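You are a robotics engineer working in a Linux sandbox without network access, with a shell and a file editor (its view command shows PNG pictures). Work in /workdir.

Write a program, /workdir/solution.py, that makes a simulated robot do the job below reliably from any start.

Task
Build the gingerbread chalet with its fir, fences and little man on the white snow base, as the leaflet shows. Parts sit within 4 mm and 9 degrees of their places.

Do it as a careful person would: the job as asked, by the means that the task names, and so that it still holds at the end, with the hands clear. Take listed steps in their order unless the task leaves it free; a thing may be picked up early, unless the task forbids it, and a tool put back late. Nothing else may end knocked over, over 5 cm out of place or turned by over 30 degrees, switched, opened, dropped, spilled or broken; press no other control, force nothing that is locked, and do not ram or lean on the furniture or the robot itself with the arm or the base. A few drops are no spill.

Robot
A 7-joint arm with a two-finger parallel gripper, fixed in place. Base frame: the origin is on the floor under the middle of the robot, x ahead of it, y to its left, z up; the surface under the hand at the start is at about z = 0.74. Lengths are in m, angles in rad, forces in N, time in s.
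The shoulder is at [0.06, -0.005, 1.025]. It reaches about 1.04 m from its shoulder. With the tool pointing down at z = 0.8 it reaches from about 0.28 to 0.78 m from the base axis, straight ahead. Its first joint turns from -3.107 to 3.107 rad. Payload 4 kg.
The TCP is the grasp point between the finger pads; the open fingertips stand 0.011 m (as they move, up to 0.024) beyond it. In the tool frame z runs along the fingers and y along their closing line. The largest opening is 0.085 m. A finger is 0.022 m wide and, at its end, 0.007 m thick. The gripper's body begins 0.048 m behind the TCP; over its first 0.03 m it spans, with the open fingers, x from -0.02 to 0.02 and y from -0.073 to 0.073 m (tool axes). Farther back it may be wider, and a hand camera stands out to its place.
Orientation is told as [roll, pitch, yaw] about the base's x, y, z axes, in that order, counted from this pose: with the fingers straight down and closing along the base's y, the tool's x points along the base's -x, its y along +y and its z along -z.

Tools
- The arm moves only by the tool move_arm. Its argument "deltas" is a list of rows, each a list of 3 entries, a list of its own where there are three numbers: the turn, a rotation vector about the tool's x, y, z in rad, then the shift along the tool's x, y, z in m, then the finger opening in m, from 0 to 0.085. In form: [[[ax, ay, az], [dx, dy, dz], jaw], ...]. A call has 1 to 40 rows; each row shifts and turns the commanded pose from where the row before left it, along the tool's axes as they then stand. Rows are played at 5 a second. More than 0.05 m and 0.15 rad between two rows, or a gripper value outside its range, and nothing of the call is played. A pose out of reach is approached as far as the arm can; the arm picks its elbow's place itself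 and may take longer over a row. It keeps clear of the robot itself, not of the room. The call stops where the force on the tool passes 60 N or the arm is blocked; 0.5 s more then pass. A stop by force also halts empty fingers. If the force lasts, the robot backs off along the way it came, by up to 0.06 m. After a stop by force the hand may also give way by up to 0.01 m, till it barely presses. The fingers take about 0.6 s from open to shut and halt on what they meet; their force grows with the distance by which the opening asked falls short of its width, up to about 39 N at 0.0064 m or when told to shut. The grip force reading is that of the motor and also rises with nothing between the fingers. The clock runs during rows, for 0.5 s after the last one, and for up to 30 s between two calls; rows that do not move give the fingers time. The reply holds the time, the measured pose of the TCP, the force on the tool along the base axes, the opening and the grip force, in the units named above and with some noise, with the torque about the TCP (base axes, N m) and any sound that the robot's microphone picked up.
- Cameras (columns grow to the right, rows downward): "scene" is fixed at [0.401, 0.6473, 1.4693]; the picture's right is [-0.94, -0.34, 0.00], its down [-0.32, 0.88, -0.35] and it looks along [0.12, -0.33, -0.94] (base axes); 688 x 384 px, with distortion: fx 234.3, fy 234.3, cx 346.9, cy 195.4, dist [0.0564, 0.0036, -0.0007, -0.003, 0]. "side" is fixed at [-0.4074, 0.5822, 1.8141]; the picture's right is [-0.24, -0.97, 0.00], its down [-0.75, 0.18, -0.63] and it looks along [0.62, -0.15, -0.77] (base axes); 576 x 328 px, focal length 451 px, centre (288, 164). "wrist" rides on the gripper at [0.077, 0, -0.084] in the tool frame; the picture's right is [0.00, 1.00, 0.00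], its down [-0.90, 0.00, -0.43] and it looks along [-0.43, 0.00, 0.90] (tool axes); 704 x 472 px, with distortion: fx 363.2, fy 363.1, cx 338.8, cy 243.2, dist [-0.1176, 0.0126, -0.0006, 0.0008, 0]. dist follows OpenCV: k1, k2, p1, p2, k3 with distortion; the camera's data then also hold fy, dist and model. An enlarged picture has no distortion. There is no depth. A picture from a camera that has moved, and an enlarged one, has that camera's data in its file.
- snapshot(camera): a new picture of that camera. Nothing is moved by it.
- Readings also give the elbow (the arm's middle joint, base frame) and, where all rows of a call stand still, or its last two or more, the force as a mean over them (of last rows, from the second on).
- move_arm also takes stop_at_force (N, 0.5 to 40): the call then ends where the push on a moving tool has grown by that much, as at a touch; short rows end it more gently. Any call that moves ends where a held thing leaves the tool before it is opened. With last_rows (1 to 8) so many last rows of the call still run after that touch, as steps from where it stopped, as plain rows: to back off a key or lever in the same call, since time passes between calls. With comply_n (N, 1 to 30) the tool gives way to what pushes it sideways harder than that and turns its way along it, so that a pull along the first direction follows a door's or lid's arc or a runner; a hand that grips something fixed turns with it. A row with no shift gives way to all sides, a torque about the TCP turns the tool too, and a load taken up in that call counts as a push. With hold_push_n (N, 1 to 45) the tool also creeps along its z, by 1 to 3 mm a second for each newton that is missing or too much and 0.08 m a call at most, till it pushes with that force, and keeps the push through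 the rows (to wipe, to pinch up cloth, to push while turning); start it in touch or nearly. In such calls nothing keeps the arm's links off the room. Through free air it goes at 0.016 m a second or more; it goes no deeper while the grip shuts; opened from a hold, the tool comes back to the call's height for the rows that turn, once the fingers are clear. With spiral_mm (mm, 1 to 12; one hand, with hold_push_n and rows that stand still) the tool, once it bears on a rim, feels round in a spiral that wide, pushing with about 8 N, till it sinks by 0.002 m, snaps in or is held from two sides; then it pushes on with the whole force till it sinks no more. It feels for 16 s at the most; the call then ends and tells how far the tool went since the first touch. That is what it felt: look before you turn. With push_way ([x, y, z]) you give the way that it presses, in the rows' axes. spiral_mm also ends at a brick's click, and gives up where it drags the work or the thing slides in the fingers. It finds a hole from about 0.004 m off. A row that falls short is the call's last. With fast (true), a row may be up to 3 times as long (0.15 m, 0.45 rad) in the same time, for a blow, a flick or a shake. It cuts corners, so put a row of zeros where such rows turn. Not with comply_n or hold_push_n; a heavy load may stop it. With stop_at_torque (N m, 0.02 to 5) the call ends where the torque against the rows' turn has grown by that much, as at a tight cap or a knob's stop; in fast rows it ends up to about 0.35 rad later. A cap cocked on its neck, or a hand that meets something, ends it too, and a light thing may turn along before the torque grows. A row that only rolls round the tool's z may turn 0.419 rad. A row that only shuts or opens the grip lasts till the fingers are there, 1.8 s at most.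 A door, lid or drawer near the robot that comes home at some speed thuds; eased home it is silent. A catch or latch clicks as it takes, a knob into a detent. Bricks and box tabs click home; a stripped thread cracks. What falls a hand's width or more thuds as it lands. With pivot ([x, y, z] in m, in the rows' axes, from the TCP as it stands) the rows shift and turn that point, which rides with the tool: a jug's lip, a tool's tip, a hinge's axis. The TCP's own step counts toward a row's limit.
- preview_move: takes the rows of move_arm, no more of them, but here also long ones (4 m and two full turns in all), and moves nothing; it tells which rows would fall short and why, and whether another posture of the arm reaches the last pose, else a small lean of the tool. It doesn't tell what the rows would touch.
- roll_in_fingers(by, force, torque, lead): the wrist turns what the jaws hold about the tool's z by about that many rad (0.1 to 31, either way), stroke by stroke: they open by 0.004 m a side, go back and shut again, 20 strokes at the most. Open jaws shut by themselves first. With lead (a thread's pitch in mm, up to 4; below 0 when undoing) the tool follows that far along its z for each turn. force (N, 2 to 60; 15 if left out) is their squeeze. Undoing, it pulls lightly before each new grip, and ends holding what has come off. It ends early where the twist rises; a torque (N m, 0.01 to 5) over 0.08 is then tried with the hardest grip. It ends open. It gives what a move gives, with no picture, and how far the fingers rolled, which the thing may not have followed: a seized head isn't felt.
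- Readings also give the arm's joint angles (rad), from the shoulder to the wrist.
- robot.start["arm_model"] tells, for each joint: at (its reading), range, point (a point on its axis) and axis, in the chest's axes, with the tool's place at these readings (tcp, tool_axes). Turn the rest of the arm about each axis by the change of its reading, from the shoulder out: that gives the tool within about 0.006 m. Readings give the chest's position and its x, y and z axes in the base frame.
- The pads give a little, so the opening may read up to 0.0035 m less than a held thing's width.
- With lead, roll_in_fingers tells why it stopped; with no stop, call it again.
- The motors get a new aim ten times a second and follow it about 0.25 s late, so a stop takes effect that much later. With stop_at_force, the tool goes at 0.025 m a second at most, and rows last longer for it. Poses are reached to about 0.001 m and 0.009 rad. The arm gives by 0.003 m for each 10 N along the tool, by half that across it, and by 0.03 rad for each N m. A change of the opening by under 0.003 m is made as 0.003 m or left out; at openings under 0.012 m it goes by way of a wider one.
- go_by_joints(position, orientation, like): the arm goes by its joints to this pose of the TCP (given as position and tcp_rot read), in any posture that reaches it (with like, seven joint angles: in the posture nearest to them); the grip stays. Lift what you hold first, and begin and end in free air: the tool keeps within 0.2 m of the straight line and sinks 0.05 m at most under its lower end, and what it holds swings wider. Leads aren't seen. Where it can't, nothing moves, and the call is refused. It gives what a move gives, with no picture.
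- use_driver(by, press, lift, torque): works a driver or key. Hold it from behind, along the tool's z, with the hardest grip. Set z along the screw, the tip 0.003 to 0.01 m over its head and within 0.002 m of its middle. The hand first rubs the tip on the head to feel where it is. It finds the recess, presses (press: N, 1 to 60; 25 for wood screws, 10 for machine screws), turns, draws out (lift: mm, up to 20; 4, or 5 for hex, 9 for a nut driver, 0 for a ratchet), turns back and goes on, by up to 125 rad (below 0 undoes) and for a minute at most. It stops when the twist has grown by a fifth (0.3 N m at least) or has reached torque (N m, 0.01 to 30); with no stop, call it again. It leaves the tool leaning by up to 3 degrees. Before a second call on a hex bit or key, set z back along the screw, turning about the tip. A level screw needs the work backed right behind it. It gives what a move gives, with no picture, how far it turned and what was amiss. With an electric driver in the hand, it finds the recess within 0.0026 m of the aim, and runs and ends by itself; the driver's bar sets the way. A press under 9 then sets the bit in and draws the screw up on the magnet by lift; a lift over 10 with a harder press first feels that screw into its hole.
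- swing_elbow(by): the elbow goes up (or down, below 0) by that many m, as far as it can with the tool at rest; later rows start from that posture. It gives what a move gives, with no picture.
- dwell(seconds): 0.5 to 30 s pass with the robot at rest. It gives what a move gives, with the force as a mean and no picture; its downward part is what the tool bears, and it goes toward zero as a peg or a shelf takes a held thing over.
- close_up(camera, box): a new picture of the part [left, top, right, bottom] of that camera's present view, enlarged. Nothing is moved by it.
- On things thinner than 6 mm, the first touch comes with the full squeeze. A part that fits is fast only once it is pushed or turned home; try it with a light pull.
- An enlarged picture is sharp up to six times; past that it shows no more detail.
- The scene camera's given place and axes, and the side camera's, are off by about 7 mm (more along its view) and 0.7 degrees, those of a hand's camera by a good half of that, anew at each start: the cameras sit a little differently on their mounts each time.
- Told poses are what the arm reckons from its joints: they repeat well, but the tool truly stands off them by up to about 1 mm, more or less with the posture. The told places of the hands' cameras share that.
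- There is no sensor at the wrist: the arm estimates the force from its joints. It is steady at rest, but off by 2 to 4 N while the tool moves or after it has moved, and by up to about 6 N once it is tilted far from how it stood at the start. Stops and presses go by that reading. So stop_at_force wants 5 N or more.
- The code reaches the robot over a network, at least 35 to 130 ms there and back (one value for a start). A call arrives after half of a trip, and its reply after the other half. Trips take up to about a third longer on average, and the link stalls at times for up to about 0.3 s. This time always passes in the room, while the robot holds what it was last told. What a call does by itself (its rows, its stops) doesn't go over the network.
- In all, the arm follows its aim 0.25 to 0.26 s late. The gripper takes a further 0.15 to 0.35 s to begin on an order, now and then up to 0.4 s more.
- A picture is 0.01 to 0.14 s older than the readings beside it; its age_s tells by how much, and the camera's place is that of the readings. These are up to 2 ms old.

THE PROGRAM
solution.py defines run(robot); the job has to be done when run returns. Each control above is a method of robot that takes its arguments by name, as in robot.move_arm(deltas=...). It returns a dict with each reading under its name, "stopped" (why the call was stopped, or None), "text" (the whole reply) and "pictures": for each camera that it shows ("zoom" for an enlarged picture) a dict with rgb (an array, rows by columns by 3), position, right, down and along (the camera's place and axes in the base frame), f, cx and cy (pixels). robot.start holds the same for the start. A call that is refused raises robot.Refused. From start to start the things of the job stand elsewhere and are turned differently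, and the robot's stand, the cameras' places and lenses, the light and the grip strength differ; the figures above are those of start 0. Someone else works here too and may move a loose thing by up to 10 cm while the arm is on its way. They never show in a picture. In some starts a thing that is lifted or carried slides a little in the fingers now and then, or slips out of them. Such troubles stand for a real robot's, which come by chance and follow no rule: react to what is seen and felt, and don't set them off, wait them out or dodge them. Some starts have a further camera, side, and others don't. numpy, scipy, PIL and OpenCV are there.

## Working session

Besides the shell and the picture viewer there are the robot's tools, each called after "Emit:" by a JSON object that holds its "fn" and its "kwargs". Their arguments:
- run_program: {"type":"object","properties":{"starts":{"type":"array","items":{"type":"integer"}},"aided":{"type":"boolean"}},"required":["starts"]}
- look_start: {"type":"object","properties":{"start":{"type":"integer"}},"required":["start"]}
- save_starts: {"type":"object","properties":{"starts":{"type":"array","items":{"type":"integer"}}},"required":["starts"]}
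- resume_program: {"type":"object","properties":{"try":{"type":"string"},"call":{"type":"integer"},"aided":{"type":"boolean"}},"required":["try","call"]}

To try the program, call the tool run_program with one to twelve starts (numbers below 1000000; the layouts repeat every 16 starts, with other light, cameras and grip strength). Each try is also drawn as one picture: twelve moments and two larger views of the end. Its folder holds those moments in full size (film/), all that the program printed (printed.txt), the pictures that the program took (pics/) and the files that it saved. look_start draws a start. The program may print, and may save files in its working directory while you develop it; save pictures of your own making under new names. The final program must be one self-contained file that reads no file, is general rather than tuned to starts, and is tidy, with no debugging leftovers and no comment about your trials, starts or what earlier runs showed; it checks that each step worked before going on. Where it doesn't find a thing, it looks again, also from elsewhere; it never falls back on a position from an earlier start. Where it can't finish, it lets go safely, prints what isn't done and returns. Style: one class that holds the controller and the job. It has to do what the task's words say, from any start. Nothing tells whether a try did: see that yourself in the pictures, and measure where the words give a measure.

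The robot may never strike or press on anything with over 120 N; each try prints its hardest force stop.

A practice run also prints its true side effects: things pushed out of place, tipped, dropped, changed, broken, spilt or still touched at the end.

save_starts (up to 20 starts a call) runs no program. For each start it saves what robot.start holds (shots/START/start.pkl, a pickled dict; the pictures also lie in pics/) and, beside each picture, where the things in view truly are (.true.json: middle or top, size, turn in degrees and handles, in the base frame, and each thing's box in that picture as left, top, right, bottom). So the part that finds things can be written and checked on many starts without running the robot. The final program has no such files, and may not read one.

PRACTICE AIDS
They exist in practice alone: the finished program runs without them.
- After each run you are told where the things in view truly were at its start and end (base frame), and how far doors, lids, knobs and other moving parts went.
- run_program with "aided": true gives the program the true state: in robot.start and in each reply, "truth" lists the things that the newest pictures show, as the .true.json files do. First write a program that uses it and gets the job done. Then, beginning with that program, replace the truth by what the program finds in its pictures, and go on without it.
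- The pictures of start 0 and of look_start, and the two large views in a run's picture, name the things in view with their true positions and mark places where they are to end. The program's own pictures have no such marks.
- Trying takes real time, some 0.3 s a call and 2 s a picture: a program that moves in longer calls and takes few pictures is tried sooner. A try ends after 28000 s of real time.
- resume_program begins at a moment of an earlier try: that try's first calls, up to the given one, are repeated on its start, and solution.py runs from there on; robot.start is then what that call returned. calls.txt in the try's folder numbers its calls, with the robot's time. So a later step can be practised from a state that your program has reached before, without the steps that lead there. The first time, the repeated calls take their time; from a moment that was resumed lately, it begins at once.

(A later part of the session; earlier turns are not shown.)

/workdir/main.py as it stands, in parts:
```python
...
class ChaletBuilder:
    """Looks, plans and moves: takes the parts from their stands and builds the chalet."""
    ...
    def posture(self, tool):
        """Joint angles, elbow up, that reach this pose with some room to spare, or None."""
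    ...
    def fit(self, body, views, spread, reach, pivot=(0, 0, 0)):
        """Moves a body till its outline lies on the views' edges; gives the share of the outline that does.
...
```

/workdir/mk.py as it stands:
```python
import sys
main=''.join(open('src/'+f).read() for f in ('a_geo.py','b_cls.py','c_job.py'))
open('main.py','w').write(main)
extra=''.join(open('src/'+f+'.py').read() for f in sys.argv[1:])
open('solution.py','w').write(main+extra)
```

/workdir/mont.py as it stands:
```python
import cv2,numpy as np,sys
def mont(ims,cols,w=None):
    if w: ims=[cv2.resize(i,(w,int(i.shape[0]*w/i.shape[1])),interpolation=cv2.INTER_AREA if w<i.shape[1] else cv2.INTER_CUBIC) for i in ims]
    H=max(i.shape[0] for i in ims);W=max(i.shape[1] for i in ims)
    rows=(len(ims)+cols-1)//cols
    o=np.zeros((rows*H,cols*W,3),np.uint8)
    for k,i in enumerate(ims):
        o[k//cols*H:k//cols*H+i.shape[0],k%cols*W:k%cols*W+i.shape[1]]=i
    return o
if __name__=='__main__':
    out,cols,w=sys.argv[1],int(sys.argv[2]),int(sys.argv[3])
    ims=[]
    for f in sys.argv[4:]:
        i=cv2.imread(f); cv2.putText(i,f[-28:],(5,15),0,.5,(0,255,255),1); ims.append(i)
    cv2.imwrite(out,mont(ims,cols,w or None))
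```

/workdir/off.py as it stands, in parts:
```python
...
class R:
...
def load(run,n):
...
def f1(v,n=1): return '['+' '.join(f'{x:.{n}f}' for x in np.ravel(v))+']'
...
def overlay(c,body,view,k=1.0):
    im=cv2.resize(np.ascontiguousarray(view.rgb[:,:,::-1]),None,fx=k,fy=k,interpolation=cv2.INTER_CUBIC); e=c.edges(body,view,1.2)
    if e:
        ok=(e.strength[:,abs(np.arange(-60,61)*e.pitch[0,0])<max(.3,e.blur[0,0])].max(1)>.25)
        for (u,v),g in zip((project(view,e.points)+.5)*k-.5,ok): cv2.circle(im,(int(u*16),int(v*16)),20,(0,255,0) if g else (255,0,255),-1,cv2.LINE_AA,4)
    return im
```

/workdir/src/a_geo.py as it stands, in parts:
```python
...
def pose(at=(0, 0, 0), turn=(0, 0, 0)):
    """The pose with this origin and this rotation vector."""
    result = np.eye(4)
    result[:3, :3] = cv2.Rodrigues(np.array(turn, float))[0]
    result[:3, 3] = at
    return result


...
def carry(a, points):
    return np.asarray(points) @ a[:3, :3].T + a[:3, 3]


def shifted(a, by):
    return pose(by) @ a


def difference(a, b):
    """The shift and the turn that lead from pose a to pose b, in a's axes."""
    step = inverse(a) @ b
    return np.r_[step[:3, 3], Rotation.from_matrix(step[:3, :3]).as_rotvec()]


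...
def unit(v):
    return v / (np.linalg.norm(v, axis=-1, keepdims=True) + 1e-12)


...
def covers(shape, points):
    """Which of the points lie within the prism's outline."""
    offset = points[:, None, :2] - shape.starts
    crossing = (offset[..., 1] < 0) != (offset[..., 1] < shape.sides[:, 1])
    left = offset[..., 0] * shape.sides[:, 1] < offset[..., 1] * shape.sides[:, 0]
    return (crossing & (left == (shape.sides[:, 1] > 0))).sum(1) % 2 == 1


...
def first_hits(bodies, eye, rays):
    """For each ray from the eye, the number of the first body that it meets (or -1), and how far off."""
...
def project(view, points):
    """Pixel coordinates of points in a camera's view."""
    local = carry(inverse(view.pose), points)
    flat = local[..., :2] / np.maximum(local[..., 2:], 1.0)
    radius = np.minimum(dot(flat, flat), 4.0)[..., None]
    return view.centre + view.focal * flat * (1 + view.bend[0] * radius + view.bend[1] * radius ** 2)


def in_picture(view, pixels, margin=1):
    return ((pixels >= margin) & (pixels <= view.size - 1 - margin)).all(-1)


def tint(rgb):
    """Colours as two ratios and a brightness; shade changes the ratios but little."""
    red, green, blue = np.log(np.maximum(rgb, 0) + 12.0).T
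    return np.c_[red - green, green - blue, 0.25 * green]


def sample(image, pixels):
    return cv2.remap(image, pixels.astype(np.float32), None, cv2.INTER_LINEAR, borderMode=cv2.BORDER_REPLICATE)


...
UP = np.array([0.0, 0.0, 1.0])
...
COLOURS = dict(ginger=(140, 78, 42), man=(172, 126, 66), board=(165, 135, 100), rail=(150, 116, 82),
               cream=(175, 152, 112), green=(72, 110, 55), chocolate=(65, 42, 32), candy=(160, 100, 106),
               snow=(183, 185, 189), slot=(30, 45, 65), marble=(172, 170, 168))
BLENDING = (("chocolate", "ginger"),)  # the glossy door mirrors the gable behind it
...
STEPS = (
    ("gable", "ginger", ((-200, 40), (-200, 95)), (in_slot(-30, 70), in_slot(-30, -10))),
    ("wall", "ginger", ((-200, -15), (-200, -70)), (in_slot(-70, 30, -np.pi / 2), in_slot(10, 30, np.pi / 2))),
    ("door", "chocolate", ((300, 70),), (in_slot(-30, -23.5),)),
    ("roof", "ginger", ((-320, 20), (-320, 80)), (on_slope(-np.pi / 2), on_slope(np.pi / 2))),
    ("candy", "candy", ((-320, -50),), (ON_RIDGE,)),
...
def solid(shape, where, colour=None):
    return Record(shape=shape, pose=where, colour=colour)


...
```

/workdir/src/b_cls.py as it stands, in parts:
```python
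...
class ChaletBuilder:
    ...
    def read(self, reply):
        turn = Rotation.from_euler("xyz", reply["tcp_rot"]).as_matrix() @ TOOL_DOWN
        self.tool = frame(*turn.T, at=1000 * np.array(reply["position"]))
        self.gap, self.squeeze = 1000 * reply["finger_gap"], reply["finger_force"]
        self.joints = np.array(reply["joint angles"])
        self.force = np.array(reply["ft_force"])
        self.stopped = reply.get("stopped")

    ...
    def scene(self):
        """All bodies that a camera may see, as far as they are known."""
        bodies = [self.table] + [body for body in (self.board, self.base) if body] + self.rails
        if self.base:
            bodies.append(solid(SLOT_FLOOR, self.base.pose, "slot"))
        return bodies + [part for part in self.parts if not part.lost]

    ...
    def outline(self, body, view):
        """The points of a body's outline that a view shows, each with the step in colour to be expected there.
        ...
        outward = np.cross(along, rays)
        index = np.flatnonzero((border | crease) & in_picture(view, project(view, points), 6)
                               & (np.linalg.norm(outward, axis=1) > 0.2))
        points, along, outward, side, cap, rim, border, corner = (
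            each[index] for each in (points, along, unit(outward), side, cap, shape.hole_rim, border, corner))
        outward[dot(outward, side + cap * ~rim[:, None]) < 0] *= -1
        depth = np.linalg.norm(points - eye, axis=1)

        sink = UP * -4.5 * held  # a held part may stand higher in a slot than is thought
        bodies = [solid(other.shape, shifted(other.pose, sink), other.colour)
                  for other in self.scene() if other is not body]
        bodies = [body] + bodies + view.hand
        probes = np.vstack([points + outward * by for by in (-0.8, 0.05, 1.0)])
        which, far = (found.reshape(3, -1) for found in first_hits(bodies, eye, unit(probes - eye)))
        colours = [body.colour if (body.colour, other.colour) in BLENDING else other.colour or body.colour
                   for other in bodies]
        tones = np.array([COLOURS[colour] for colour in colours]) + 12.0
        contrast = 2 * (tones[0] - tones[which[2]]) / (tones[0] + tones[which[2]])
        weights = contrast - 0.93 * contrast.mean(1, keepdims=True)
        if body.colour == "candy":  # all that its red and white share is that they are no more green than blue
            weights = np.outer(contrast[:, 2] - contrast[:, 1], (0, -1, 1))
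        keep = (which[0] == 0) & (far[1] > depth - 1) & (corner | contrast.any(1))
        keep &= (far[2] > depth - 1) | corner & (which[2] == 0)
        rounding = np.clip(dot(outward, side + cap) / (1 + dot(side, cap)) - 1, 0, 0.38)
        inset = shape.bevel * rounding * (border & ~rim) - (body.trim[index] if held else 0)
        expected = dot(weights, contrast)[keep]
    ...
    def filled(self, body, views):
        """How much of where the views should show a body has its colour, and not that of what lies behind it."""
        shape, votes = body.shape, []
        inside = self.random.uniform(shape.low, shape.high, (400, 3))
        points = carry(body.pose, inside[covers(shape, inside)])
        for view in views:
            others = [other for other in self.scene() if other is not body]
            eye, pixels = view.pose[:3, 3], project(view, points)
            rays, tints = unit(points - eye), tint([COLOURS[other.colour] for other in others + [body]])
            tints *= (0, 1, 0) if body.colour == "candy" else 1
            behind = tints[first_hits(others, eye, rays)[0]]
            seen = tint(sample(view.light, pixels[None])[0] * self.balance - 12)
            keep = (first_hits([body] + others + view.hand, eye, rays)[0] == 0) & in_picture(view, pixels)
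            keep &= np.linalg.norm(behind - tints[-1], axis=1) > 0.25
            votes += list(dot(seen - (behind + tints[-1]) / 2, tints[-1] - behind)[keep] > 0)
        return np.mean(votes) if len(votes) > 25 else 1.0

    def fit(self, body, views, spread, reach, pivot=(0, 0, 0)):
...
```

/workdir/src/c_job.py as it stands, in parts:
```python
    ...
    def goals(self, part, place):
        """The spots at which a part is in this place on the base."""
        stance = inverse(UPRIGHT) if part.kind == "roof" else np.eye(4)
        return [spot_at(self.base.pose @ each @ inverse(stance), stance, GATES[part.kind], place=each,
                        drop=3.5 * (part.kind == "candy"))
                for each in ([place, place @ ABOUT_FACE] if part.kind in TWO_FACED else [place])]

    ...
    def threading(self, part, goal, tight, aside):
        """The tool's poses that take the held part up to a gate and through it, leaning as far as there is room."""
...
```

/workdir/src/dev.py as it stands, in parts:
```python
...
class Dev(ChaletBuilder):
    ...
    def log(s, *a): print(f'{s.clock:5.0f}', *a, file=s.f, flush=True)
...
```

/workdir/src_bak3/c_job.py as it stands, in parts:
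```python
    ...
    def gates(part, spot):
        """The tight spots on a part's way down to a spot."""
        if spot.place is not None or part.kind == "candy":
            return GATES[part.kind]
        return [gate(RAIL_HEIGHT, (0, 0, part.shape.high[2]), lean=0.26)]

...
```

```bash
cd /workdir; for s in 4 5 6; do grep -B4 -A2 -E "TEXT" runs/028_start$s/log.txt | cut -c1-260 | head -24; echo; done; awk '$1>=745 && $1<=780' runs/028_start6/log.txt | grep -v "TRUE\|fit" | cut -c1-200 | head -14
```

```text
  555 PICK c353 roof [7 39 12] [-0.64 0.00 -0.77] [-0.77 0.00 0.64] cost 1.49 True real 650
  570 fit108 L[60] roof 0.78/115 [0.02 -0.60 -0.44][-2 -2 -0]
  570   filled 0.84
  574  settle 0 [-0.2 0.1 -0.0] [3 -0 -1] F [-1.6 -0.7 -0.5]
  604 TEXT stopped in row 1: the held thing left the tool; the commanded pose is now the measured one | None []
  604  mv c385 False [250.7 482.7 816.8] err  F [-1.3 0.1 -0.7] gap 77.3 1.4 {}
  611  grasp True 77.0/1.5 77.3/1.2 77.3/0.9 77.0/1.8 77.3/1.1 77.0/1.3 77.3/1.7 77.3/1.8 77.3/1.2 77.0/1.6 77.3/0.7 77.0/1.4 77.3/1.4 77.3/0.9 75.9/3.6 75.9/3.1 75.9/3.0 75.9/3.1

  621 PICK c423 roof [-7 39 12] [0.64 0.00 -0.77] [0.77 -0.00 0.64] cost 1.44 True real 735
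  631 fit116 L[63] roof 0.94/109 [-0.04 0.09 -0.69][-3 2 0]
  631   filled 0.86
  635  settle 0 [-0.0 -0.4 0.0] [3 3 3] F [1.1 -0.7 1.4]
  641 TEXT stopped in row 1: the held thing left the tool; the commanded pose is now the measured one | None []
  641  mv c435 False [559.7 339.7 816.9] err  F [1.1 -0.9 -0.5] gap 85.2 0.0 {}
  646 TEXT stopped in row 1: the held thing left the tool; the commanded pose is now the measured one | None []
  646  mv c439 False [559.8 340.0 816.7] err  F [1.7 -0.8 0.0] gap 76.8 0.8 {}
  655 TEXT stopped in row 1: the held thing left the tool; the commanded pose is now the measured one | None []
  655  mv c445 False [559.7 340.2 816.4] err  F [1.6 -0.9 0.8] gap 79.2 0.0 {}
  659  grasp True 77.2/0.6 77.2/0.9 77.2/1.1 76.8/0.8 77.2/1.2 76.8/1.0 76.4/3.7 76.0/2.9 76.0/3.4 76.0/3.4

  573 FIND c378 roof True 0.41 [-0.61 -1.07 1.25][-8 5 4]
  573 PICK c378 roof [7 39 12] [-0.64 0.00 -0.77] [-0.77 0.00 0.64] cost 1.50 True real 666
  587 fit113 L[59] roof 0.43/115 [0.00 0.63 -0.01][-0 -0 -0]
  591  settle 0 [0.5 0.6 -0.0] [-1 2 1] F [1.2 0.8 -1.0]
  600 TEXT stopped in row 1: the held thing left the tool; the commanded pose is now the measured one | None []
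  600  mv c392 False [199.6 525.1 816.2] err  F [1.0 0.2 -0.7] gap 82.4 3.2 {}
  607  grasp True 76.8/1.5 77.2/1.5 76.8/1.6 82.4/3.2 77.2/1.2 77.2/1.6 77.2/1.7 76.0/3.5 76.0/3.7 76.0/4.4 76.0/4.0

  751  watch [1.73 -0.10 -0.19][1 0 16] F [1.7 -0.2 0.2] 8.0/3.4
  753  watch [0.17 0.02 0.02][-0 -0 2] F [-0.5 1.0 -0.3] 8.0/3.9
  753  THREAD c507 76
  755  mv c508 False [506.0 433.2 947.4] err [-4.4 -4.0 0.7][5 52 0] F [-0.3 0.3 0.5] gap 8.0 3.8 {'stop_at_force': 12}
  756  watch [-0.21 0.09 0.03][-1 -0 -2] F [-0.6 -0.6 -0.1] 8.0/3.5
  760  mv c511 False [506.4 432.6 947.0] err [-3.9 -4.5 0.1][-4 50 1] F [-0.2 -0.3 -0.4] gap 8.0 3.8 {'stop_at_force': 12}
  761  watch [-0.02 -0.03 0.03][0 -0 -0] F [-0.2 0.1 0.7] 8.0/3.5
  764  mv c514 False [505.4 434.2 948.3] err [-4.4 -4.0 1.4][-4 49 -0] F [-1.0 -0.6 1.8] gap 8.0 3.5 {'stop_at_force': 12}
  766  watch [-0.19 -0.04 -0.02][-0 0 -2] F [-1.3 0.8 -0.2] 8.0/3.9
  769  mv c517 False [508.0 432.2 946.5] err [-4.1 -4.7 -0.5][4 46 1] F [-1.4 -0.4 -0.6] gap 8.0 3.7 {'stop_at_force': 12}
  770  watch [-0.03 0.03 0.02][-0 -0 -0] F [-1.2 0.2 0.0] 8.0/3.8
  774  mv c520 False [505.8 433.3 947.3] err [-4.1 -3.6 0.3][3 47 0] F [-0.9 0.5 0.3] gap 8.0 3.6 {'stop_at_force': 12}
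  776  watch [0.07 0.09 0.02][-0 -0 1] F [-1.2 -0.7 0.2] 8.0/3.8
  776  THREAD -> False
```

```bash
cd /workdir; awk '$1>=1018 && $1<=1040' runs/028_start4/log.txt | grep -v "TRUE held" | cut -c1-140 | tail -12; echo; grep -B12 "BRING.*fence False" runs/028_start6/log.txt | cut -c1-140; echo; grep -B14 "BRING.*fence False" runs/028_start7/log.txt | cut -c1-140; echo;  grep -B22 "BRING.*door False" runs/028_start8/log.txt | cut -c1-140; echo; grep "grasp" runs/028_start9/log.txt | sed -n 7,15p | cut -c1-420
```

```text
 1020 fit185 L[96] fence 0.31/72 [0.55 0.15 0.43][1 -2 1]
 1020   filled 0.53
 1030 fit186 L[96, 97] fence 0.20/145 [0.54 0.18 0.47][-0 -2 1]
 1030   filled 0.55
 1030 fit187 L[96, 97] fence 0.21/144 [0.78 0.29 1.86][-37 -12 14]
 1030   filled 0.50
 1030 FIND c667 fence False 0.00 [0.00 0.00 0.00][0 0 0]
 1039 fit188 L[98] fence 0.08/82 [-0.07 -0.11 -0.25][0 2 -3]
 1039   filled 1.00
 1039 FIND c672 fence False 0.00 [0.00 0.00 0.00][0 0 0]
 1039 BRING c672 fence False
 1039 PICK c672 man [0 59 0] [0.00 -1.00 0.00] [1.00 0.00 -0.00] cost 0.01 True real 1197

 1837 fit609 L[250] fence* 0.78/97 [-0.09 -0.00 -0.00][0 -0 -0]
 1837 fit610 L[250] fence* 0.78/96 [0.00 0.74 0.11][-6 -0 0]
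 1837  watch [-0.09 0.74 0.11][-6 -0 -0] F [0.8 -0.9 -0.4] 55.5/2.4
 1837  went_in True [0.16 0.52 0.06][-4 4 -2]
 1837 PUT -> True
 1847    TRUE new white chocolate fence [370 387 786] -45.0 0
 1847 fit611 L[251] fence 0.12/69 [0.12 -0.00 0.28][2 0 -1]
 1847   filled 0.66
 1847 FIND c1265 fence False 0.00 [0.00 0.00 0.00][0 0 0]
 1855 fit612 L[252] fence 0.07/82 [0.45 -0.12 0.19][-2 -1 2]
 1855   filled 1.00
 1855 FIND c1270 fence False 0.00 [0.00 0.00 0.00][0 0 0]
 1855 BRING c1270 fence False

 1400 fit206 L[105] fence 0.32/72 [-0.25 0.33 0.36][2 1 1]
 1400   filled 0.64
 1409 fit207 L[105, 106] fence 0.34/145 [-0.38 0.28 0.37][3 1 2]
 1409   filled 0.65
 1409 fit208 L[105, 106] fence 0.28/143 [0.16 -0.36 0.39][-2 8 26]
 1409   filled 0.63
 1417 fit209 L[105, 106, 107] fence 0.38/231 [-0.25 0.15 0.48][1 2 4]
 1417   filled 0.61
 1417 fit210 L[105, 106, 107] fence 0.37/231 [-0.19 0.15 0.57][-1 2 6]
 1417   filled 0.66
 1417 FIND c966 fence False 0.00 [0.00 0.00 0.00][0 0 0]
 1428 fit211 L[108] fence 0.07/82 [0.27 -0.06 -0.09][0 0 1]
 1428   filled 1.00
 1428 FIND c971 fence False 0.00 [0.00 0.00 0.00][0 0 0]
 1428 BRING c971 fence False

  544  settle 0 [-0.1 0.2 -0.1] [2 -1 3] F [1.9 -0.5 0.5]
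  549    TRUE held off [0.5 -0.3 1.1] in tool [2.8 0.5 27.5] -45.0 2
  549 fit75 L[43] door* 0.00/0 [0.00 0.00 0.00][0 0 0]
  549 fit76 L[43] door* 0.00/0 [0.00 0.00 0.00][0 0 0]
  549 fit77 L[43] door* 0.00/0 [0.00 0.00 0.00][0 0 0]
  549  watch [-0.00 0.00 0.00][0 -0 0] F [0.7 1.3 -1.1] 28.1/2.8
  549  went_in True [0.05 9.02 -0.04][2 4 -1]
  549  THREAD -> True
  550    TRUE held off [0.4 -0.6 0.7] in tool [3.1 0.4 27.9] -45.0 1
  550 fit78 L[44] door* 0.00/0 [0.00 0.00 0.00][0 0 0]
  550 fit79 L[44] door* 0.00/0 [0.00 0.00 0.00][0 0 0]
  550  watch [-0.00 0.00 0.00][-0 -0 0] F [0.6 0.9 -0.5] 28.1/3.0
  550  went_in True [-0.51 1.32 -0.33][2 4 -1]
  550 PUT -> True
  564    TRUE new chocolate door [404 348 793] -45.0 0
  564 fit80 L[45] door 0.29/27 [-0.02 -0.02 -1.68][-1 3 0]
  564   filled 0.94
  578 fit81 L[45, 46] door 0.44/56 [0.55 -0.65 -0.29][-8 3 -3]
  578   filled 0.83
  578 fit82 L[45, 46] door 0.73/37 [-1.26 -1.54 -9.81][154 -115 16]
  578   filled 0.96
  578 FIND c417 door True 1.57 [-1.26 -1.54 -9.81][154 -115 16]
  578 BRING c417 door False

  543  grasp True 8.0/3.2 8.0/3.7 7.6/3.5 7.6/3.8
  613  grasp True 8.0/2.0 8.0/1.0 8.0/0.9 7.6/4.4 7.6/4.8 7.6/4.6 7.6/3.7
  780  grasp False 77.7/1.1 77.3/2.0 74.8/23.6 76.4/0.9 76.9/0.8 76.9/0.4
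  924  grasp False
 1069  grasp False
 1211  grasp False 76.4/1.5 76.9/1.2
 1356  grasp False 76.9/1.1 76.9/0.7 76.4/0.6 76.9/0.7 76.9/1.0
 1498  grasp False 77.3/0.5
 1539  grasp True 12.8/3.2 12.8/3.3 12.8/2.8 12.8/3.0
```

```bash
cd /workdir; python3 mont.py v/a.jpg 3 520 runs/028_start4/F18[58].jpg runs/028_start6/F611.jpg runs/028_start7/F206.jpg runs/028_start8/F08[02].jpg;  awk '$1>=613 && $1<=940' runs/028_start9/log.txt | grep -v "TRUE held\|\* [01]\|base [01]" | cut -c1-160 | tail -32
```

```text
  613  grasp True 8.0/2.0 8.0/1.0 8.0/0.9 7.6/4.4 7.6/4.8 7.6/4.6 7.6/3.7
  614 PICK -> True
  614 PUT c392 roof False
  629  watch [-0.07 0.08 -0.14][1 5 -8] F [-1.0 0.6 0.7] 7.6/4.8
  630  watch [-0.04 -0.00 0.00][-0 -0 -1] F [0.1 0.3 0.9] 7.6/4.0
  630  THREAD c399 8.0
  633  settle 1 [0.2 -0.4 0.2] [1 -1 3] F [-0.7 1.3 1.2]
  637  watch [0.70 0.07 0.09][2 3 7] F [-2.9 0.1 0.6] 7.6/4.4
  637  went_in True [0.98 3.09 -0.26][2 -8 7]
  637  THREAD -> True
  638  watch [-0.10 0.00 0.00][1 1 -2] F [-1.3 0.5 1.4] 7.6/4.3
  638  went_in True [0.15 0.01 0.01][-3 2 -0]
  638 PUT -> True
  655    TRUE new gingerbread roof [393 628 810] -135.0 90
  655 fit120 L[63] roof 0.85/154 [0.56 1.12 -0.36][-4 -2 1]
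  655   filled 0.67
  655 FIND c412 roof True 0.33 [0.56 1.12 -0.36][-4 -2 1]
  655 PICK c412 roof [-7 39 12] [0.64 0.00 -0.77] [0.77 -0.00 0.64] cost 1.49 True real 744
  674 fit121 L[64] roof 0.94/108 [-0.04 0.57 -0.70][-3 3 0]
  674   filled 0.77
  678  settle 0 [0.3 0.1 -0.2] [4 -3 4] F [-1.6 1.4 0.7]
  780  grasp False 77.7/1.1 77.3/2.0 74.8/23.6 76.4/0.9 76.9/0.8 76.9/0.4
  782 PICK -> False
  798 fit122 L[65] roof 0.91/152 [0.91 0.39 -1.37][10 -6 9]
  798   filled 0.73
  798 FIND c518 roof True 0.30 [0.91 0.39 -1.37][10 -6 9]
  798 PICK c518 roof [-7 39 12] [0.64 0.00 -0.77] [0.77 -0.00 0.64] cost 1.48 True real 854
  818 fit123 L[66] roof 0.29/110 [-0.00 0.00 -0.02][-0 0 -0]
  822  settle 0 [0.2 -0.2 -0.7] [-0 1 3] F [-0.9 1.1 1.0]
  924  grasp False
  926 PICK -> False
```

View /workdir/v/a.jpg

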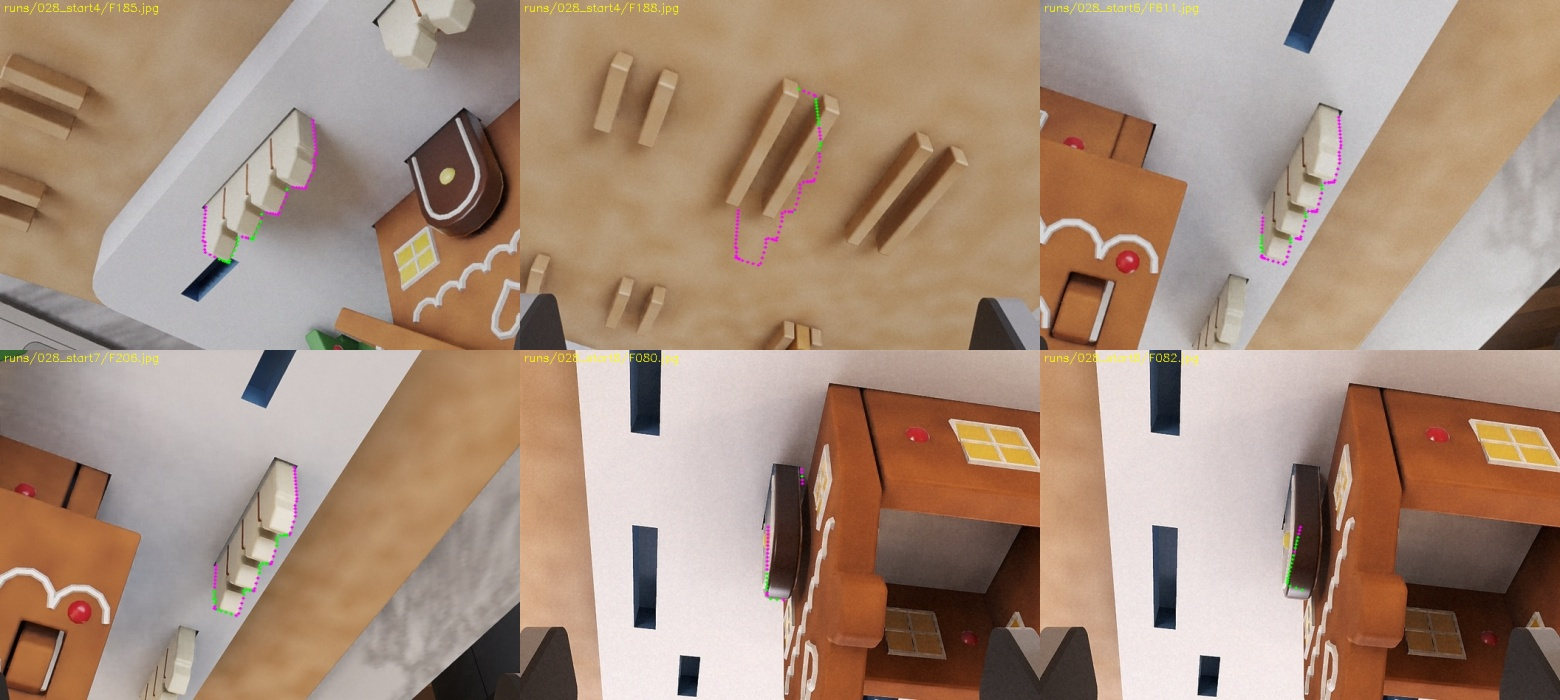

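```bash
cd /workdir; grep -h "grasp" runs/028_start[78]/log.txt | cut -c1-230; grep -c . runs/028_start6/calls.txt; grep -E "TRUE new" runs/028_start[4-9]/log.txt | awk '{print $1}' | uniq -c
```

```text
   89  grasp True 9.6/3.2 9.6/3.3 9.6/4.1 9.6/3.5
  227  grasp True 10.0/2.0 10.0/1.5 10.0/1.0 9.6/4.3 9.6/4.3 9.6/4.1 9.6/4.3
  384  grasp False 10.0/1.5 10.0/0.8 10.0/0.9 10.0/0.5
  428  grasp True 9.6/2.4 9.6/3.1 9.6/2.8 9.6/2.8
  620  grasp False 10.0/2.4 10.0/1.4 10.0/1.7 10.0/2.1 10.0/1.8 10.0/1.3 10.0/0.5 10.0/0.6
  764  grasp False 10.0/2.2 10.0/1.2 10.0/0.5 10.0/0.4
  807  grasp True 9.6/3.2 9.6/3.2 9.6/3.1 9.6/2.5
  874  grasp True 28.0/2.8 28.0/2.1 28.0/1.8 28.0/2.5
  950  grasp True 8.0/0.7 7.6/4.5 7.6/4.1 7.6/3.9 7.6/3.8
 1013  grasp True 8.0/1.6 8.0/1.3 7.6/3.9 7.6/3.5 7.6/3.9 7.6/3.6
 1076  grasp True 76.8/1.7 77.2/0.9 76.0/3.6 76.0/4.0 76.0/3.7 76.0/3.6
 1133  grasp True 13.2/1.0 12.8/2.1 12.8/2.4 12.8/2.6 12.8/2.5
 1183  grasp True 8.0/3.0 8.0/2.5 8.0/2.8 8.0/1.9 8.0/5.1 8.0/4.8 8.0/4.9 8.0/4.4
 1227  grasp True 8.0/4.4 8.0/4.6 8.0/4.5 8.0/4.8
 1306  grasp True 56.0/1.2 56.0/2.0 56.0/2.5 56.0/2.2 56.0/2.4
 1366  grasp True 56.0/0.9 56.0/1.9 56.0/2.2 56.0/2.1 56.0/2.3
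 1445  grasp True 8.0/2.7 8.0/2.9 8.0/2.6 8.0/2.7
  124  grasp True 9.9/0.9 9.9/1.4 9.6/3.6 9.6/3.7 9.6/3.9 9.6/3.7
  194  grasp True 9.6/3.7 9.6/3.9 9.6/3.6 9.6/4.1
  247  grasp True 9.6/3.4 9.6/3.3 9.6/2.6 9.6/2.6
  397  grasp False 9.9/1.0 9.9/0.6
  468  grasp True 9.9/1.4 9.9/1.0 9.9/1.3 9.9/0.5 9.6/3.8 9.6/3.4 9.6/3.4 9.6/3.4
  527  grasp True 28.1/0.9 28.1/2.7 28.1/2.3 28.1/3.0 28.1/2.5
  629  grasp True 7.9/2.6 7.9/2.3 7.9/3.0 7.9/2.2 7.9/1.2 7.9/0.4 7.6/3.6 7.6/3.7 7.6/2.9 7.6/3.1
  701  grasp True 7.9/0.4 7.6/4.0 7.6/4.2 7.6/3.3 7.6/3.2
  761  grasp True 76.9/1.8 75.9/4.0 75.9/3.8 75.9/3.6 75.9/3.6
  821  grasp True 12.9/1.7 12.9/1.7 12.9/1.2 12.9/1.5 12.9/2.5 12.9/2.7 12.9/2.6 12.9/3.0
  866  grasp True 7.9/1.3 7.9/4.8 7.9/5.1 7.9/4.6 7.9/4.8
  908  grasp True 7.9/3.7 7.9/3.3 7.9/3.1 7.9/3.1
  995  grasp True 56.1/0.8 56.1/2.4 56.1/2.4 56.1/2.5 56.1/2.1
 1062  grasp True 56.1/1.2 56.1/2.7 56.1/2.3 56.1/2.1 56.1/1.9 56.1/1.0 56.1/2.9 56.1/2.5 56.1/2.3 56.1/2.3
 1142  grasp True 7.9/2.7 7.9/2.7 7.9/2.3 7.9/2.7 7.9/1.3 7.9/0.6 7.9/0.4 7.6/3.5 7.6/3.5 7.6/3.8 7.6/3.4
1318
     15 runs/028_start4/log.txt:
     15 runs/028_start5/log.txt:
     15 runs/028_start6/log.txt:
     15 runs/028_start7/log.txt:
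     16 runs/028_start8/log.txt:
     14 runs/028_start9/log.txt:
```

```bash
cd /workdir; cat > t16.py <<'E'
from off import *
import re
# joints my model gives for the poses that fell short
for line in open('runs/028_start6/log.txt'):
    m=re.search(r'^  75[36] fit(\d+) .*upper_fir\*',line)
    if m: n=int(m[1])
c,b,views,d=load('028_start6',n); c.arm=ChaletBuilder(R(6)).arm
c.tool=views[0].tool; c.gap=8
g=min(c.goals(b,STEPS[6][3][0]),key=lambda g:np.linalg.norm(difference(g.seat@g.stance,b.pose)[3:]))
ap,pa=c.threading(b,g,g.gates[0],np.zeros(3))
print(c.arm.limits.T)
for t in ap+pa[:1]: print(f1(t[:3,3]),f1(t[:3,2],2),f1(t[:3,0],2),c.posture(t) if c.posture(t) is None else f1(c.posture(t),2))
E
python3 t16.py
```

```text
[[-3.05433 -2.19911 -3.05433  0.03491 -3.05433 -2.04204 -3.05433]
 [ 3.05433  2.19911  3.05433  2.53073  3.05433  2.04204  3.05433]]
[489.1 415.9 949.4] [-0.01 -0.02 -1.00] [0.71 0.71 -0.02] [0.77 0.78 0.00 1.00 0.00 1.39 0.02]
[492.7 419.5 949.5] [-0.05 -0.05 -1.00] [0.71 0.71 -0.07] [0.77 0.84 0.00 0.88 0.00 1.49 0.02]
[496.2 423.1 949.4] [-0.08 -0.08 -0.99] [0.70 0.70 -0.11] [0.77 0.90 0.00 0.76 0.00 1.59 0.02]
[499.8 426.6 949.1] [-0.11 -0.12 -0.99] [0.70 0.70 -0.16] [0.77 0.97 0.00 0.62 0.00 1.71 0.02]
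[503.3 430.2 948.5] [-0.15 -0.15 -0.98] [0.69 0.69 -0.21] [0.77 1.07 0.00 0.43 0.00 1.85 0.02]
[506.9 433.7 947.7] [-0.18 -0.18 -0.97] [0.68 0.68 -0.25] None
[510.4 437.2 946.7] [-0.21 -0.21 -0.95] [0.67 0.68 -0.30] None
[510.4 437.2 944.5] [-0.21 -0.21 -0.95] [0.67 0.68 -0.30] None
```

```bash
cd /workdir; cat > scan.py <<'E'
import re,sys,numpy as np
for run in sys.argv[1:]:
    out=[]; kind=''; first=False
    for line in open(f'runs/{run}/log.txt'):
        m=re.search(r'PICK c\d+ (\w+)',line)
        if m: kind=m[1]; first=True
        m=re.search(r'^ *(\d+) +TRUE held off \[(.*?)\] in tool \[.*?\] (\S+) (\S+)',line)
        if m:
            e=np.array(m[2].split(),float)
            if np.linalg.norm(e)>2.2: out.append(f'{m[1]}:{kind}{"1" if first else ""}{np.round(e,0).astype(int).tolist()}')
            first=False
    print(run,*out[:14])
E
python3 scan.py 026_start1 026_start2 026_start3 028_start4 028_start5 028_start6 028_start7 028_start8 028_start9; cat runs/028_start4/printed.txt | head; python3 - <<'E'
import pickle
d=pickle.load(open('/workdir/shots/0/start.pkl','rb')); print(d.keys())
E
```

```text
026_start1 124:gable[1, -3, 0] 708:roof[0, 0, 2] 712:roof[0, 1, 2]
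026_start2 135:gable[-2, 1, 0] 616:roof1[2, 0, 0]
026_start3
028_start4 99:gable1[2, -1, 0] 110:gable[2, -2, -1] 112:gable[1, -2, -1] 172:gable1[2, 0, -1] 182:gable[1, -2, -1]
028_start5
028_start6
028_start7 101:gable[2, 1, 0] 109:gable[2, 1, -1] 887:door1[0, -1, -2] 889:door[0, 0, -2] 899:door[0, -2, -2] 900:door[0, -2, -1] 1265:upper_fir[0, -4, 0] 1331:fence[0, -2, -1] 1332:fence[0, -2, -2] 1388:fence[0, -2, -2] 1390:fence[-1, -2, -2]
028_start8 948:upper_fir[-2, -4, 0] 956:upper_fir[-2, -6, 0] 957:upper_fir[-3, -3, -1]
028_start9 340:wall[0, -3, 0]
Not done: fence
dict_keys(['stopped', 'text', 'clock', 'position', 'tcp_rot', 'ft_force', 'wrist_torque', 'finger_gap', 'finger_force', 'joint angles', 'elbow', 'chest position', 'chest axes', 'pictures', 'arm_model'])
```

```bash
cd /workdir; awk '$1>=1236 && $1<=1285' runs/028_start7/log.txt | grep -v "base [01]\|settle" | cut -c1-130 | head -44; echo; awk '$1>=936 && $1<=975' runs/028_start8/log.txt | grep -v "base [01]\|settle" | cut -c1-130 | head -40
```

```text
 1238    TRUE held off [1.4 -0.3 -0.8] in tool [1.9 -0.8 59.2] 3.0 0
 1238 fit158 L[85] upper_fir* 0.92/50 [-0.00 0.00 -0.04][-0 -0 0]
 1238 fit159 L[85] upper_fir* 0.82/50 [1.11 0.20 0.00][-0 -0 10]
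 1238  watch [1.11 0.20 -0.04][-0 -0 10] F [0.7 -1.0 0.9] 8.0/4.9
 1239    TRUE held off [0.7 0.2 -0.7] in tool [1.7 -0.8 58.5] 3.0 1
 1239 fit161 L[86] upper_fir* 0.90/48 [0.00 -0.00 0.01][-0 -0 0]
 1239 fit162 L[86] upper_fir* 0.89/48 [0.26 0.11 0.00][-0 -0 2]
 1239  watch [0.26 0.11 0.01][-0 -0 2] F [0.7 1.2 0.9] 8.0/4.3
 1239  THREAD c855 76
 1248    TRUE held off [0.2 -0.4 0.1] in tool [1.3 0.0 59.0] 3.0 1
 1248 fit164 L[87] upper_fir* 0.70/46 [-0.00 0.00 -0.04][1 0 -0]
 1248 fit165 L[87] upper_fir* 0.94/46 [-0.18 -0.07 -0.00][0 0 -2]
 1248  watch [-0.18 -0.07 -0.04][1 0 -2] F [0.8 -0.8 0.6] 8.0/4.4
 1248  went_in True [0.33 72.16 2.15][3 2 -2]
 1248  THREAD -> True
 1248  THREAD c860 32
 1256    TRUE held off [0.5 -0.4 -0.0] in tool [1.6 -0.1 59.1] 3.0 0
 1256 fit166 L[88] upper_fir* 0.96/42 [0.00 -0.00 0.02][-1 -0 0]
 1256 fit167 L[88] upper_fir* 0.94/42 [0.27 0.09 -0.00][0 0 3]
 1256  watch [0.27 0.09 0.02][-1 -0 3] F [-0.2 0.4 0.5] 8.0/5.1
 1256  went_in True [0.86 28.35 0.45][-2 2 7]
 1256  THREAD -> True
 1256  THREAD c864 12.0
 1263    TRUE held off [1.1 -0.5 -0.9] in tool [2.3 -0.9 59.1] 3.0 0
 1263 fit168 L[89] upper_fir* 1.00/40 [-0.00 0.00 -0.61][4 1 0]
 1263 fit169 L[89] upper_fir* 0.53/40 [0.40 0.09 -0.00][0 0 4]
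 1263 fit170 L[89] upper_fir* 0.81/38 [1.50 2.80 -0.00][0 0 18]
 1263  watch [1.50 2.80 -0.60][4 1 18] F [1.1 1.5 -0.6] 8.0/4.4
 1263  went_in False [1.37 11.14 -0.27][1 1 16]
 1265    TRUE held off [-0.0 -4.0 0.1] in tool [2.0 -0.4 59.8] 3.0 0
 1265 fit171 L[90] upper_fir* 1.00/38 [0.00 -0.00 0.04][-1 -0 0]
 1265 fit172 L[90] upper_fir* 0.54/39 [0.04 -0.22 0.00][-0 -0 -0]
 1265 fit173 L[90] upper_fir* 0.82/40 [-1.03 -2.55 0.00][-0 -0 -14]
 1265  watch [-1.03 -2.55 0.04][-1 -0 -14] F [0.2 -0.7 -1.4] 8.0/4.4
 1270    TRUE held off [1.5 -0.9 -0.3] in tool [3.0 -0.8 59.1] 3.0 0
 1270 fit175 L[91] upper_fir* 1.00/40 [-0.00 0.00 -0.41][3 1 -0]
 1270 fit176 L[91] upper_fir* 0.59/40 [0.58 0.03 -0.00][0 0 5]
 1270 fit177 L[91] upper_fir* 0.68/39 [1.59 2.49 -0.00][0 0 18]
 1270  watch [0.58 0.03 -0.41][3 1 5] F [0.5 -1.0 1.0] 8.0/4.3
 1270  went_in True [0.52 8.63 0.34][1 0 7]
 1270  THREAD -> True
 1272    TRUE held off [0.9 -1.0 0.1] in tool [2.8 -0.7 59.3] 3.0 1
 1272 fit178 L[92] upper_fir* 0.96/42 [-0.00 0.00 -0.13][1 0 -0]
 1272 fit179 L[92] upper_fir* 0.84/42 [0.06 0.17 -0.00][0 0 1]

  939    TRUE held off [-1.0 -0.9 0.1] in tool [-0.0 -0.0 59.5] 45.0 0
  939 fit149 L[80] upper_fir* 0.97/42 [0.00 0.00 0.00][0 0 0]
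  939 fit150 L[80] upper_fir* 1.00/42 [0.92 0.28 0.00][-0 -0 9]
  939  watch [0.92 0.28 0.00][0 -0 9] F [2.0 1.4 -0.3] 7.9/3.6
  939  went_in True [1.01 28.91 -0.36][5 -1 10]
  939  THREAD -> True
  939  THREAD c644 12.0
  946    TRUE held off [-1.3 -1.0 0.3] in tool [0.2 0.2 59.4] 45.0 0
  946 fit151 L[81] upper_fir* 1.00/40 [-0.00 0.00 0.27][-2 -1 0]
  946 fit152 L[81] upper_fir* 0.56/40 [0.23 -0.07 0.00][-0 -0 2]
  946 fit153 L[81] upper_fir* 0.81/40 [1.59 3.27 -0.00][0 0 18]
  946  watch [1.59 3.27 0.27][-2 -1 18] F [0.8 1.8 -0.4] 7.9/3.4
  946  went_in False [1.72 11.06 -0.12][-1 -0 15]
  948    TRUE held off [-2.1 -4.0 0.3] in tool [0.2 0.3 59.1] 45.0 0
  948 fit154 L[82] upper_fir* 0.90/40 [0.00 -0.00 -0.04][0 0 0]
  948 fit155 L[82] upper_fir* 0.90/40 [0.65 1.27 -0.00][0 0 8]
  948  watch [0.65 1.27 -0.04][0 0 8] F [0.7 1.2 -2.4] 7.9/3.6
  956    TRUE held off [-1.9 -5.8 -0.4] in tool [0.8 -0.4 59.7] 45.0 0
  956 fit157 L[83] upper_fir* 0.90/40 [-0.00 0.00 -0.17][1 0 -0]
  956 fit158 L[83] upper_fir* 0.54/40 [1.94 -0.11 -0.00][0 0 18]
  956 fit159 L[83] upper_fir* 0.83/42 [1.53 -1.02 -0.00][0 0 13]
  956  watch [1.53 -1.02 -0.17][1 0 13] F [0.2 3.0 -0.8] 7.9/3.6
  956  went_in True [2.44 7.54 0.29][-3 -1 17]
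  956  THREAD -> True
  957    TRUE held off [-2.6 -2.8 -0.7] in tool [1.0 -0.8 57.7] 45.0 0
  957 fit160 L[84] upper_fir* 1.00/42 [-0.00 0.00 -0.42][3 1 -0]
  957 fit161 L[84] upper_fir* 0.95/42 [0.64 1.02 -0.00][0 0 8]
  957  watch [0.64 1.02 -0.42][3 1 8] F [-0.2 1.7 2.5] 7.9/3.2
  957  went_in True [1.44 3.54 -0.51][4 1 10]
  957 PUT -> True
  969    TRUE new fir half with a split foot [521 312 813] 45.0 0
  969 fit162 L[85] upper_fir 0.94/108 [-1.31 0.98 1.13][-9 2 1]
  969   filled 1.00
  969 FIND c668 upper_fir True 0.46 [-1.31 0.98 1.13][-9 2 1]
  969 BRING c668 upper_fir True
  969 PICK c668 fence [0 40 0] [0.00 -1.00 0.00] [0.00 0.00 -1.00] cost 0.30 True real 1112
```

```bash
cd /workdir; python3 - <<'E'
from off import *
ims=[]
for run,n in (('028_start7',167),('028_start7',169),('028_start7',170),('028_start8',152),('028_start8',153)):
    c,b,views,d=load(run,n); v=views[0]
    c.fit(b,views,d['spread'],d['reach'],d['pivot'])
    im=overlay(c,b,v,2.0)
    p=2*project(v,carry(b.pose,b.shape.corners)); lo=np.clip(p.min(0)-70,0,2*v.size).astype(int); hi=np.clip(p.max(0)+70,0,2*v.size).astype(int)
    i=im[lo[1]:hi[1],lo[0]:hi[0]]; kk=900/i.shape[0]; i=cv2.resize(i,None,fx=kk,fy=kk,interpolation=cv2.INTER_CUBIC)[:900]
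    ims.append(np.pad(i,((0,900-i.shape[0]),(0,3),(0,0))))
cv2.imwrite('v/a.jpg',np.hstack(ims))
E
```

```text
(no output)
```

View /workdir/v/a.jpg

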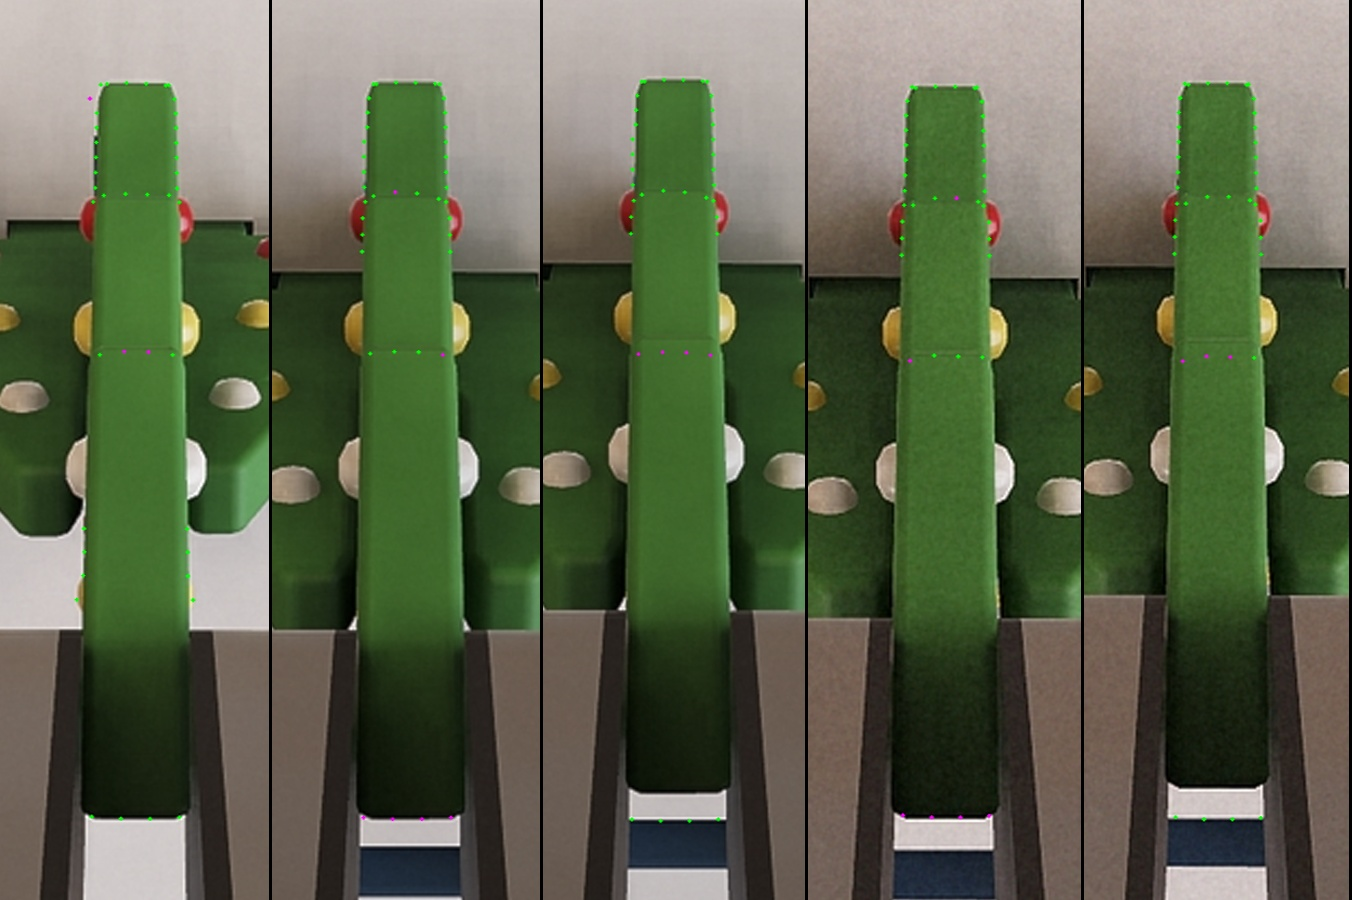

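```bash
cd /workdir; python3 - <<'E'
s=open('src/b_cls.py').read()
old=s[s.index("        sink = UP * -4.5 * held"):s.index("        tones = np.array([COLOURS[colour]")]
new='''        others = [other for other in self.scene() if other is not body]
        bodies = [body] + others + view.hand
        probes = unit(np.vstack([points + outward * by for by in (-0.8, 0.05, 1.0)]) - eye)
        which, far = (found.reshape(3, -1) for found in first_hits(bodies, eye, probes))
        behind = which[2]
        if held:  # it may stand higher in a slot than is thought, and show more
            sunk = [solid(other.shape, shifted(other.pose, -4.5 * UP)) for other in others]
            which, far = (found.reshape(3, -1) for found in first_hits([body] + sunk + view.hand, eye, probes))
        colours = [body.colour if held and (body.colour, other.colour) in BLENDING else other.colour or body.colour
                   for other in bodies]
'''
s=s.replace(old,new)
s=s.replace("contrast = 2 * (tones[0] - tones[which[2]]) / (tones[0] + tones[which[2]])","contrast = 2 * (tones[0] - tones[behind]) / (tones[0] + tones[behind])")
open('src/b_cls.py','w').write(s)
E
python3 mk.py dev; cat > t17.py <<'E'
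from off import *
import re,collections
kind=sys.argv[1]; res=collections.defaultdict(list)
for run in sys.argv[2:]:
  lastL=None
  for line in open(f'runs/{run}/log.txt'):
    m=re.search(r'fit(\d+) L\[([\d, ]+)\] (\w+)(\*?) ',line)
    if not m or m[2]==lastL or m[3]!=kind: continue
    lastL=m[2]
    c,b,views,d=load(run,int(m[1])); v=views[-1]
    onbase=np.linalg.norm(b.pose[:2,3]-c.base.pose[:2,3])<150
    sh=b.shape; ins=np.random.uniform(sh.low+1,sh.high-1,(600,3)); pts=carry(b.pose,ins[covers(sh,ins)]); eye=v.pose[:3,3]; rays=unit(pts-eye)
    others=[o for o in c.scene() if o is not b]
    k=(first_hits([b]+others+v.hand,eye,rays)[0]==0)&in_picture(v,project(v,pts))
    if k.sum()<10: continue
    rgb=np.median(sample(v.light,project(v,pts[k])[None])[0]*c.balance-12,0)
    e=c.outline(b,v)
    if not len(e.points): continue
    bg=np.median(sample(v.light,project(v,e.points+2*e.outward)[None])[0]*c.balance-12,0)
    res[('held' if m[4] else 'base' if onbase else 'board')].append((tint([rgb])[0],tint([bg])[0],rgb))
for k,v in res.items():
    v=np.array(v); print(k,len(v),'rgb',f1(np.median(v[:,2],0),0),'tint',f1(np.median(v[:,0],0),2),f1(v[:,0].std(0),2),'minus bg',f1(np.median(v[:,0]-v[:,1],0),2),f1((v[:,0]-v[:,1]).std(0),2))
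E
for k in fence man door; do echo $k; python3 t17.py $k 026_start1 026_start2 026_start3 028_start4 028_start5 028_start7 028_start8 028_start9; done
```

```text
fence
board 18 rgb [142 120 88] tint [0.16 0.29 1.22] [0.04 0.04 0.03] minus bg [-0.04 -0.01 -0.00] [0.05 0.05 0.04]
held 64 rgb [130 113 90] tint [0.11 0.21 1.21] [0.04 0.04 0.05] minus bg [-0.07 -0.07 -0.00] [0.11 0.15 0.09]
base 19 rgb [135 125 110] tint [0.07 0.16 1.23] [0.05 0.07 0.05] minus bg [0.06 0.16 -0.03] [0.09 0.11 0.07]
man
board 12 rgb [160 121 64] tint [0.25 0.56 1.22] [0.11 0.07 0.09] minus bg [0.01 0.21 0.04] [0.11 0.08 0.08]
held 32 rgb [146 104 53] tint [0.32 0.59 1.19] [0.07 0.05 0.05] minus bg [0.25 0.57 -0.06] [0.08 0.07 0.04]
base 12 rgb [131 87 40] tint [0.37 0.57 1.15] [0.11 0.08 0.08] minus bg [0.35 0.60 -0.13] [0.10 0.08 0.08]
door
board 8 rgb [41 22 12] tint [0.40 0.36 0.88] [0.03 0.07 0.04] minus bg [0.23 0.07 -0.36] [0.05 0.09 0.06]
held 22 rgb [32 29 28] tint [0.18 0.06 0.93] [0.09 0.05 0.07] minus bg [0.22 0.09 -0.20] [0.19 0.15 0.14]
base 11 rgb [39 31 26] tint [0.25 0.06 0.94] [0.07 0.04 0.07] minus bg [0.09 0.00 -0.13] [0.19 0.15 0.15]
```

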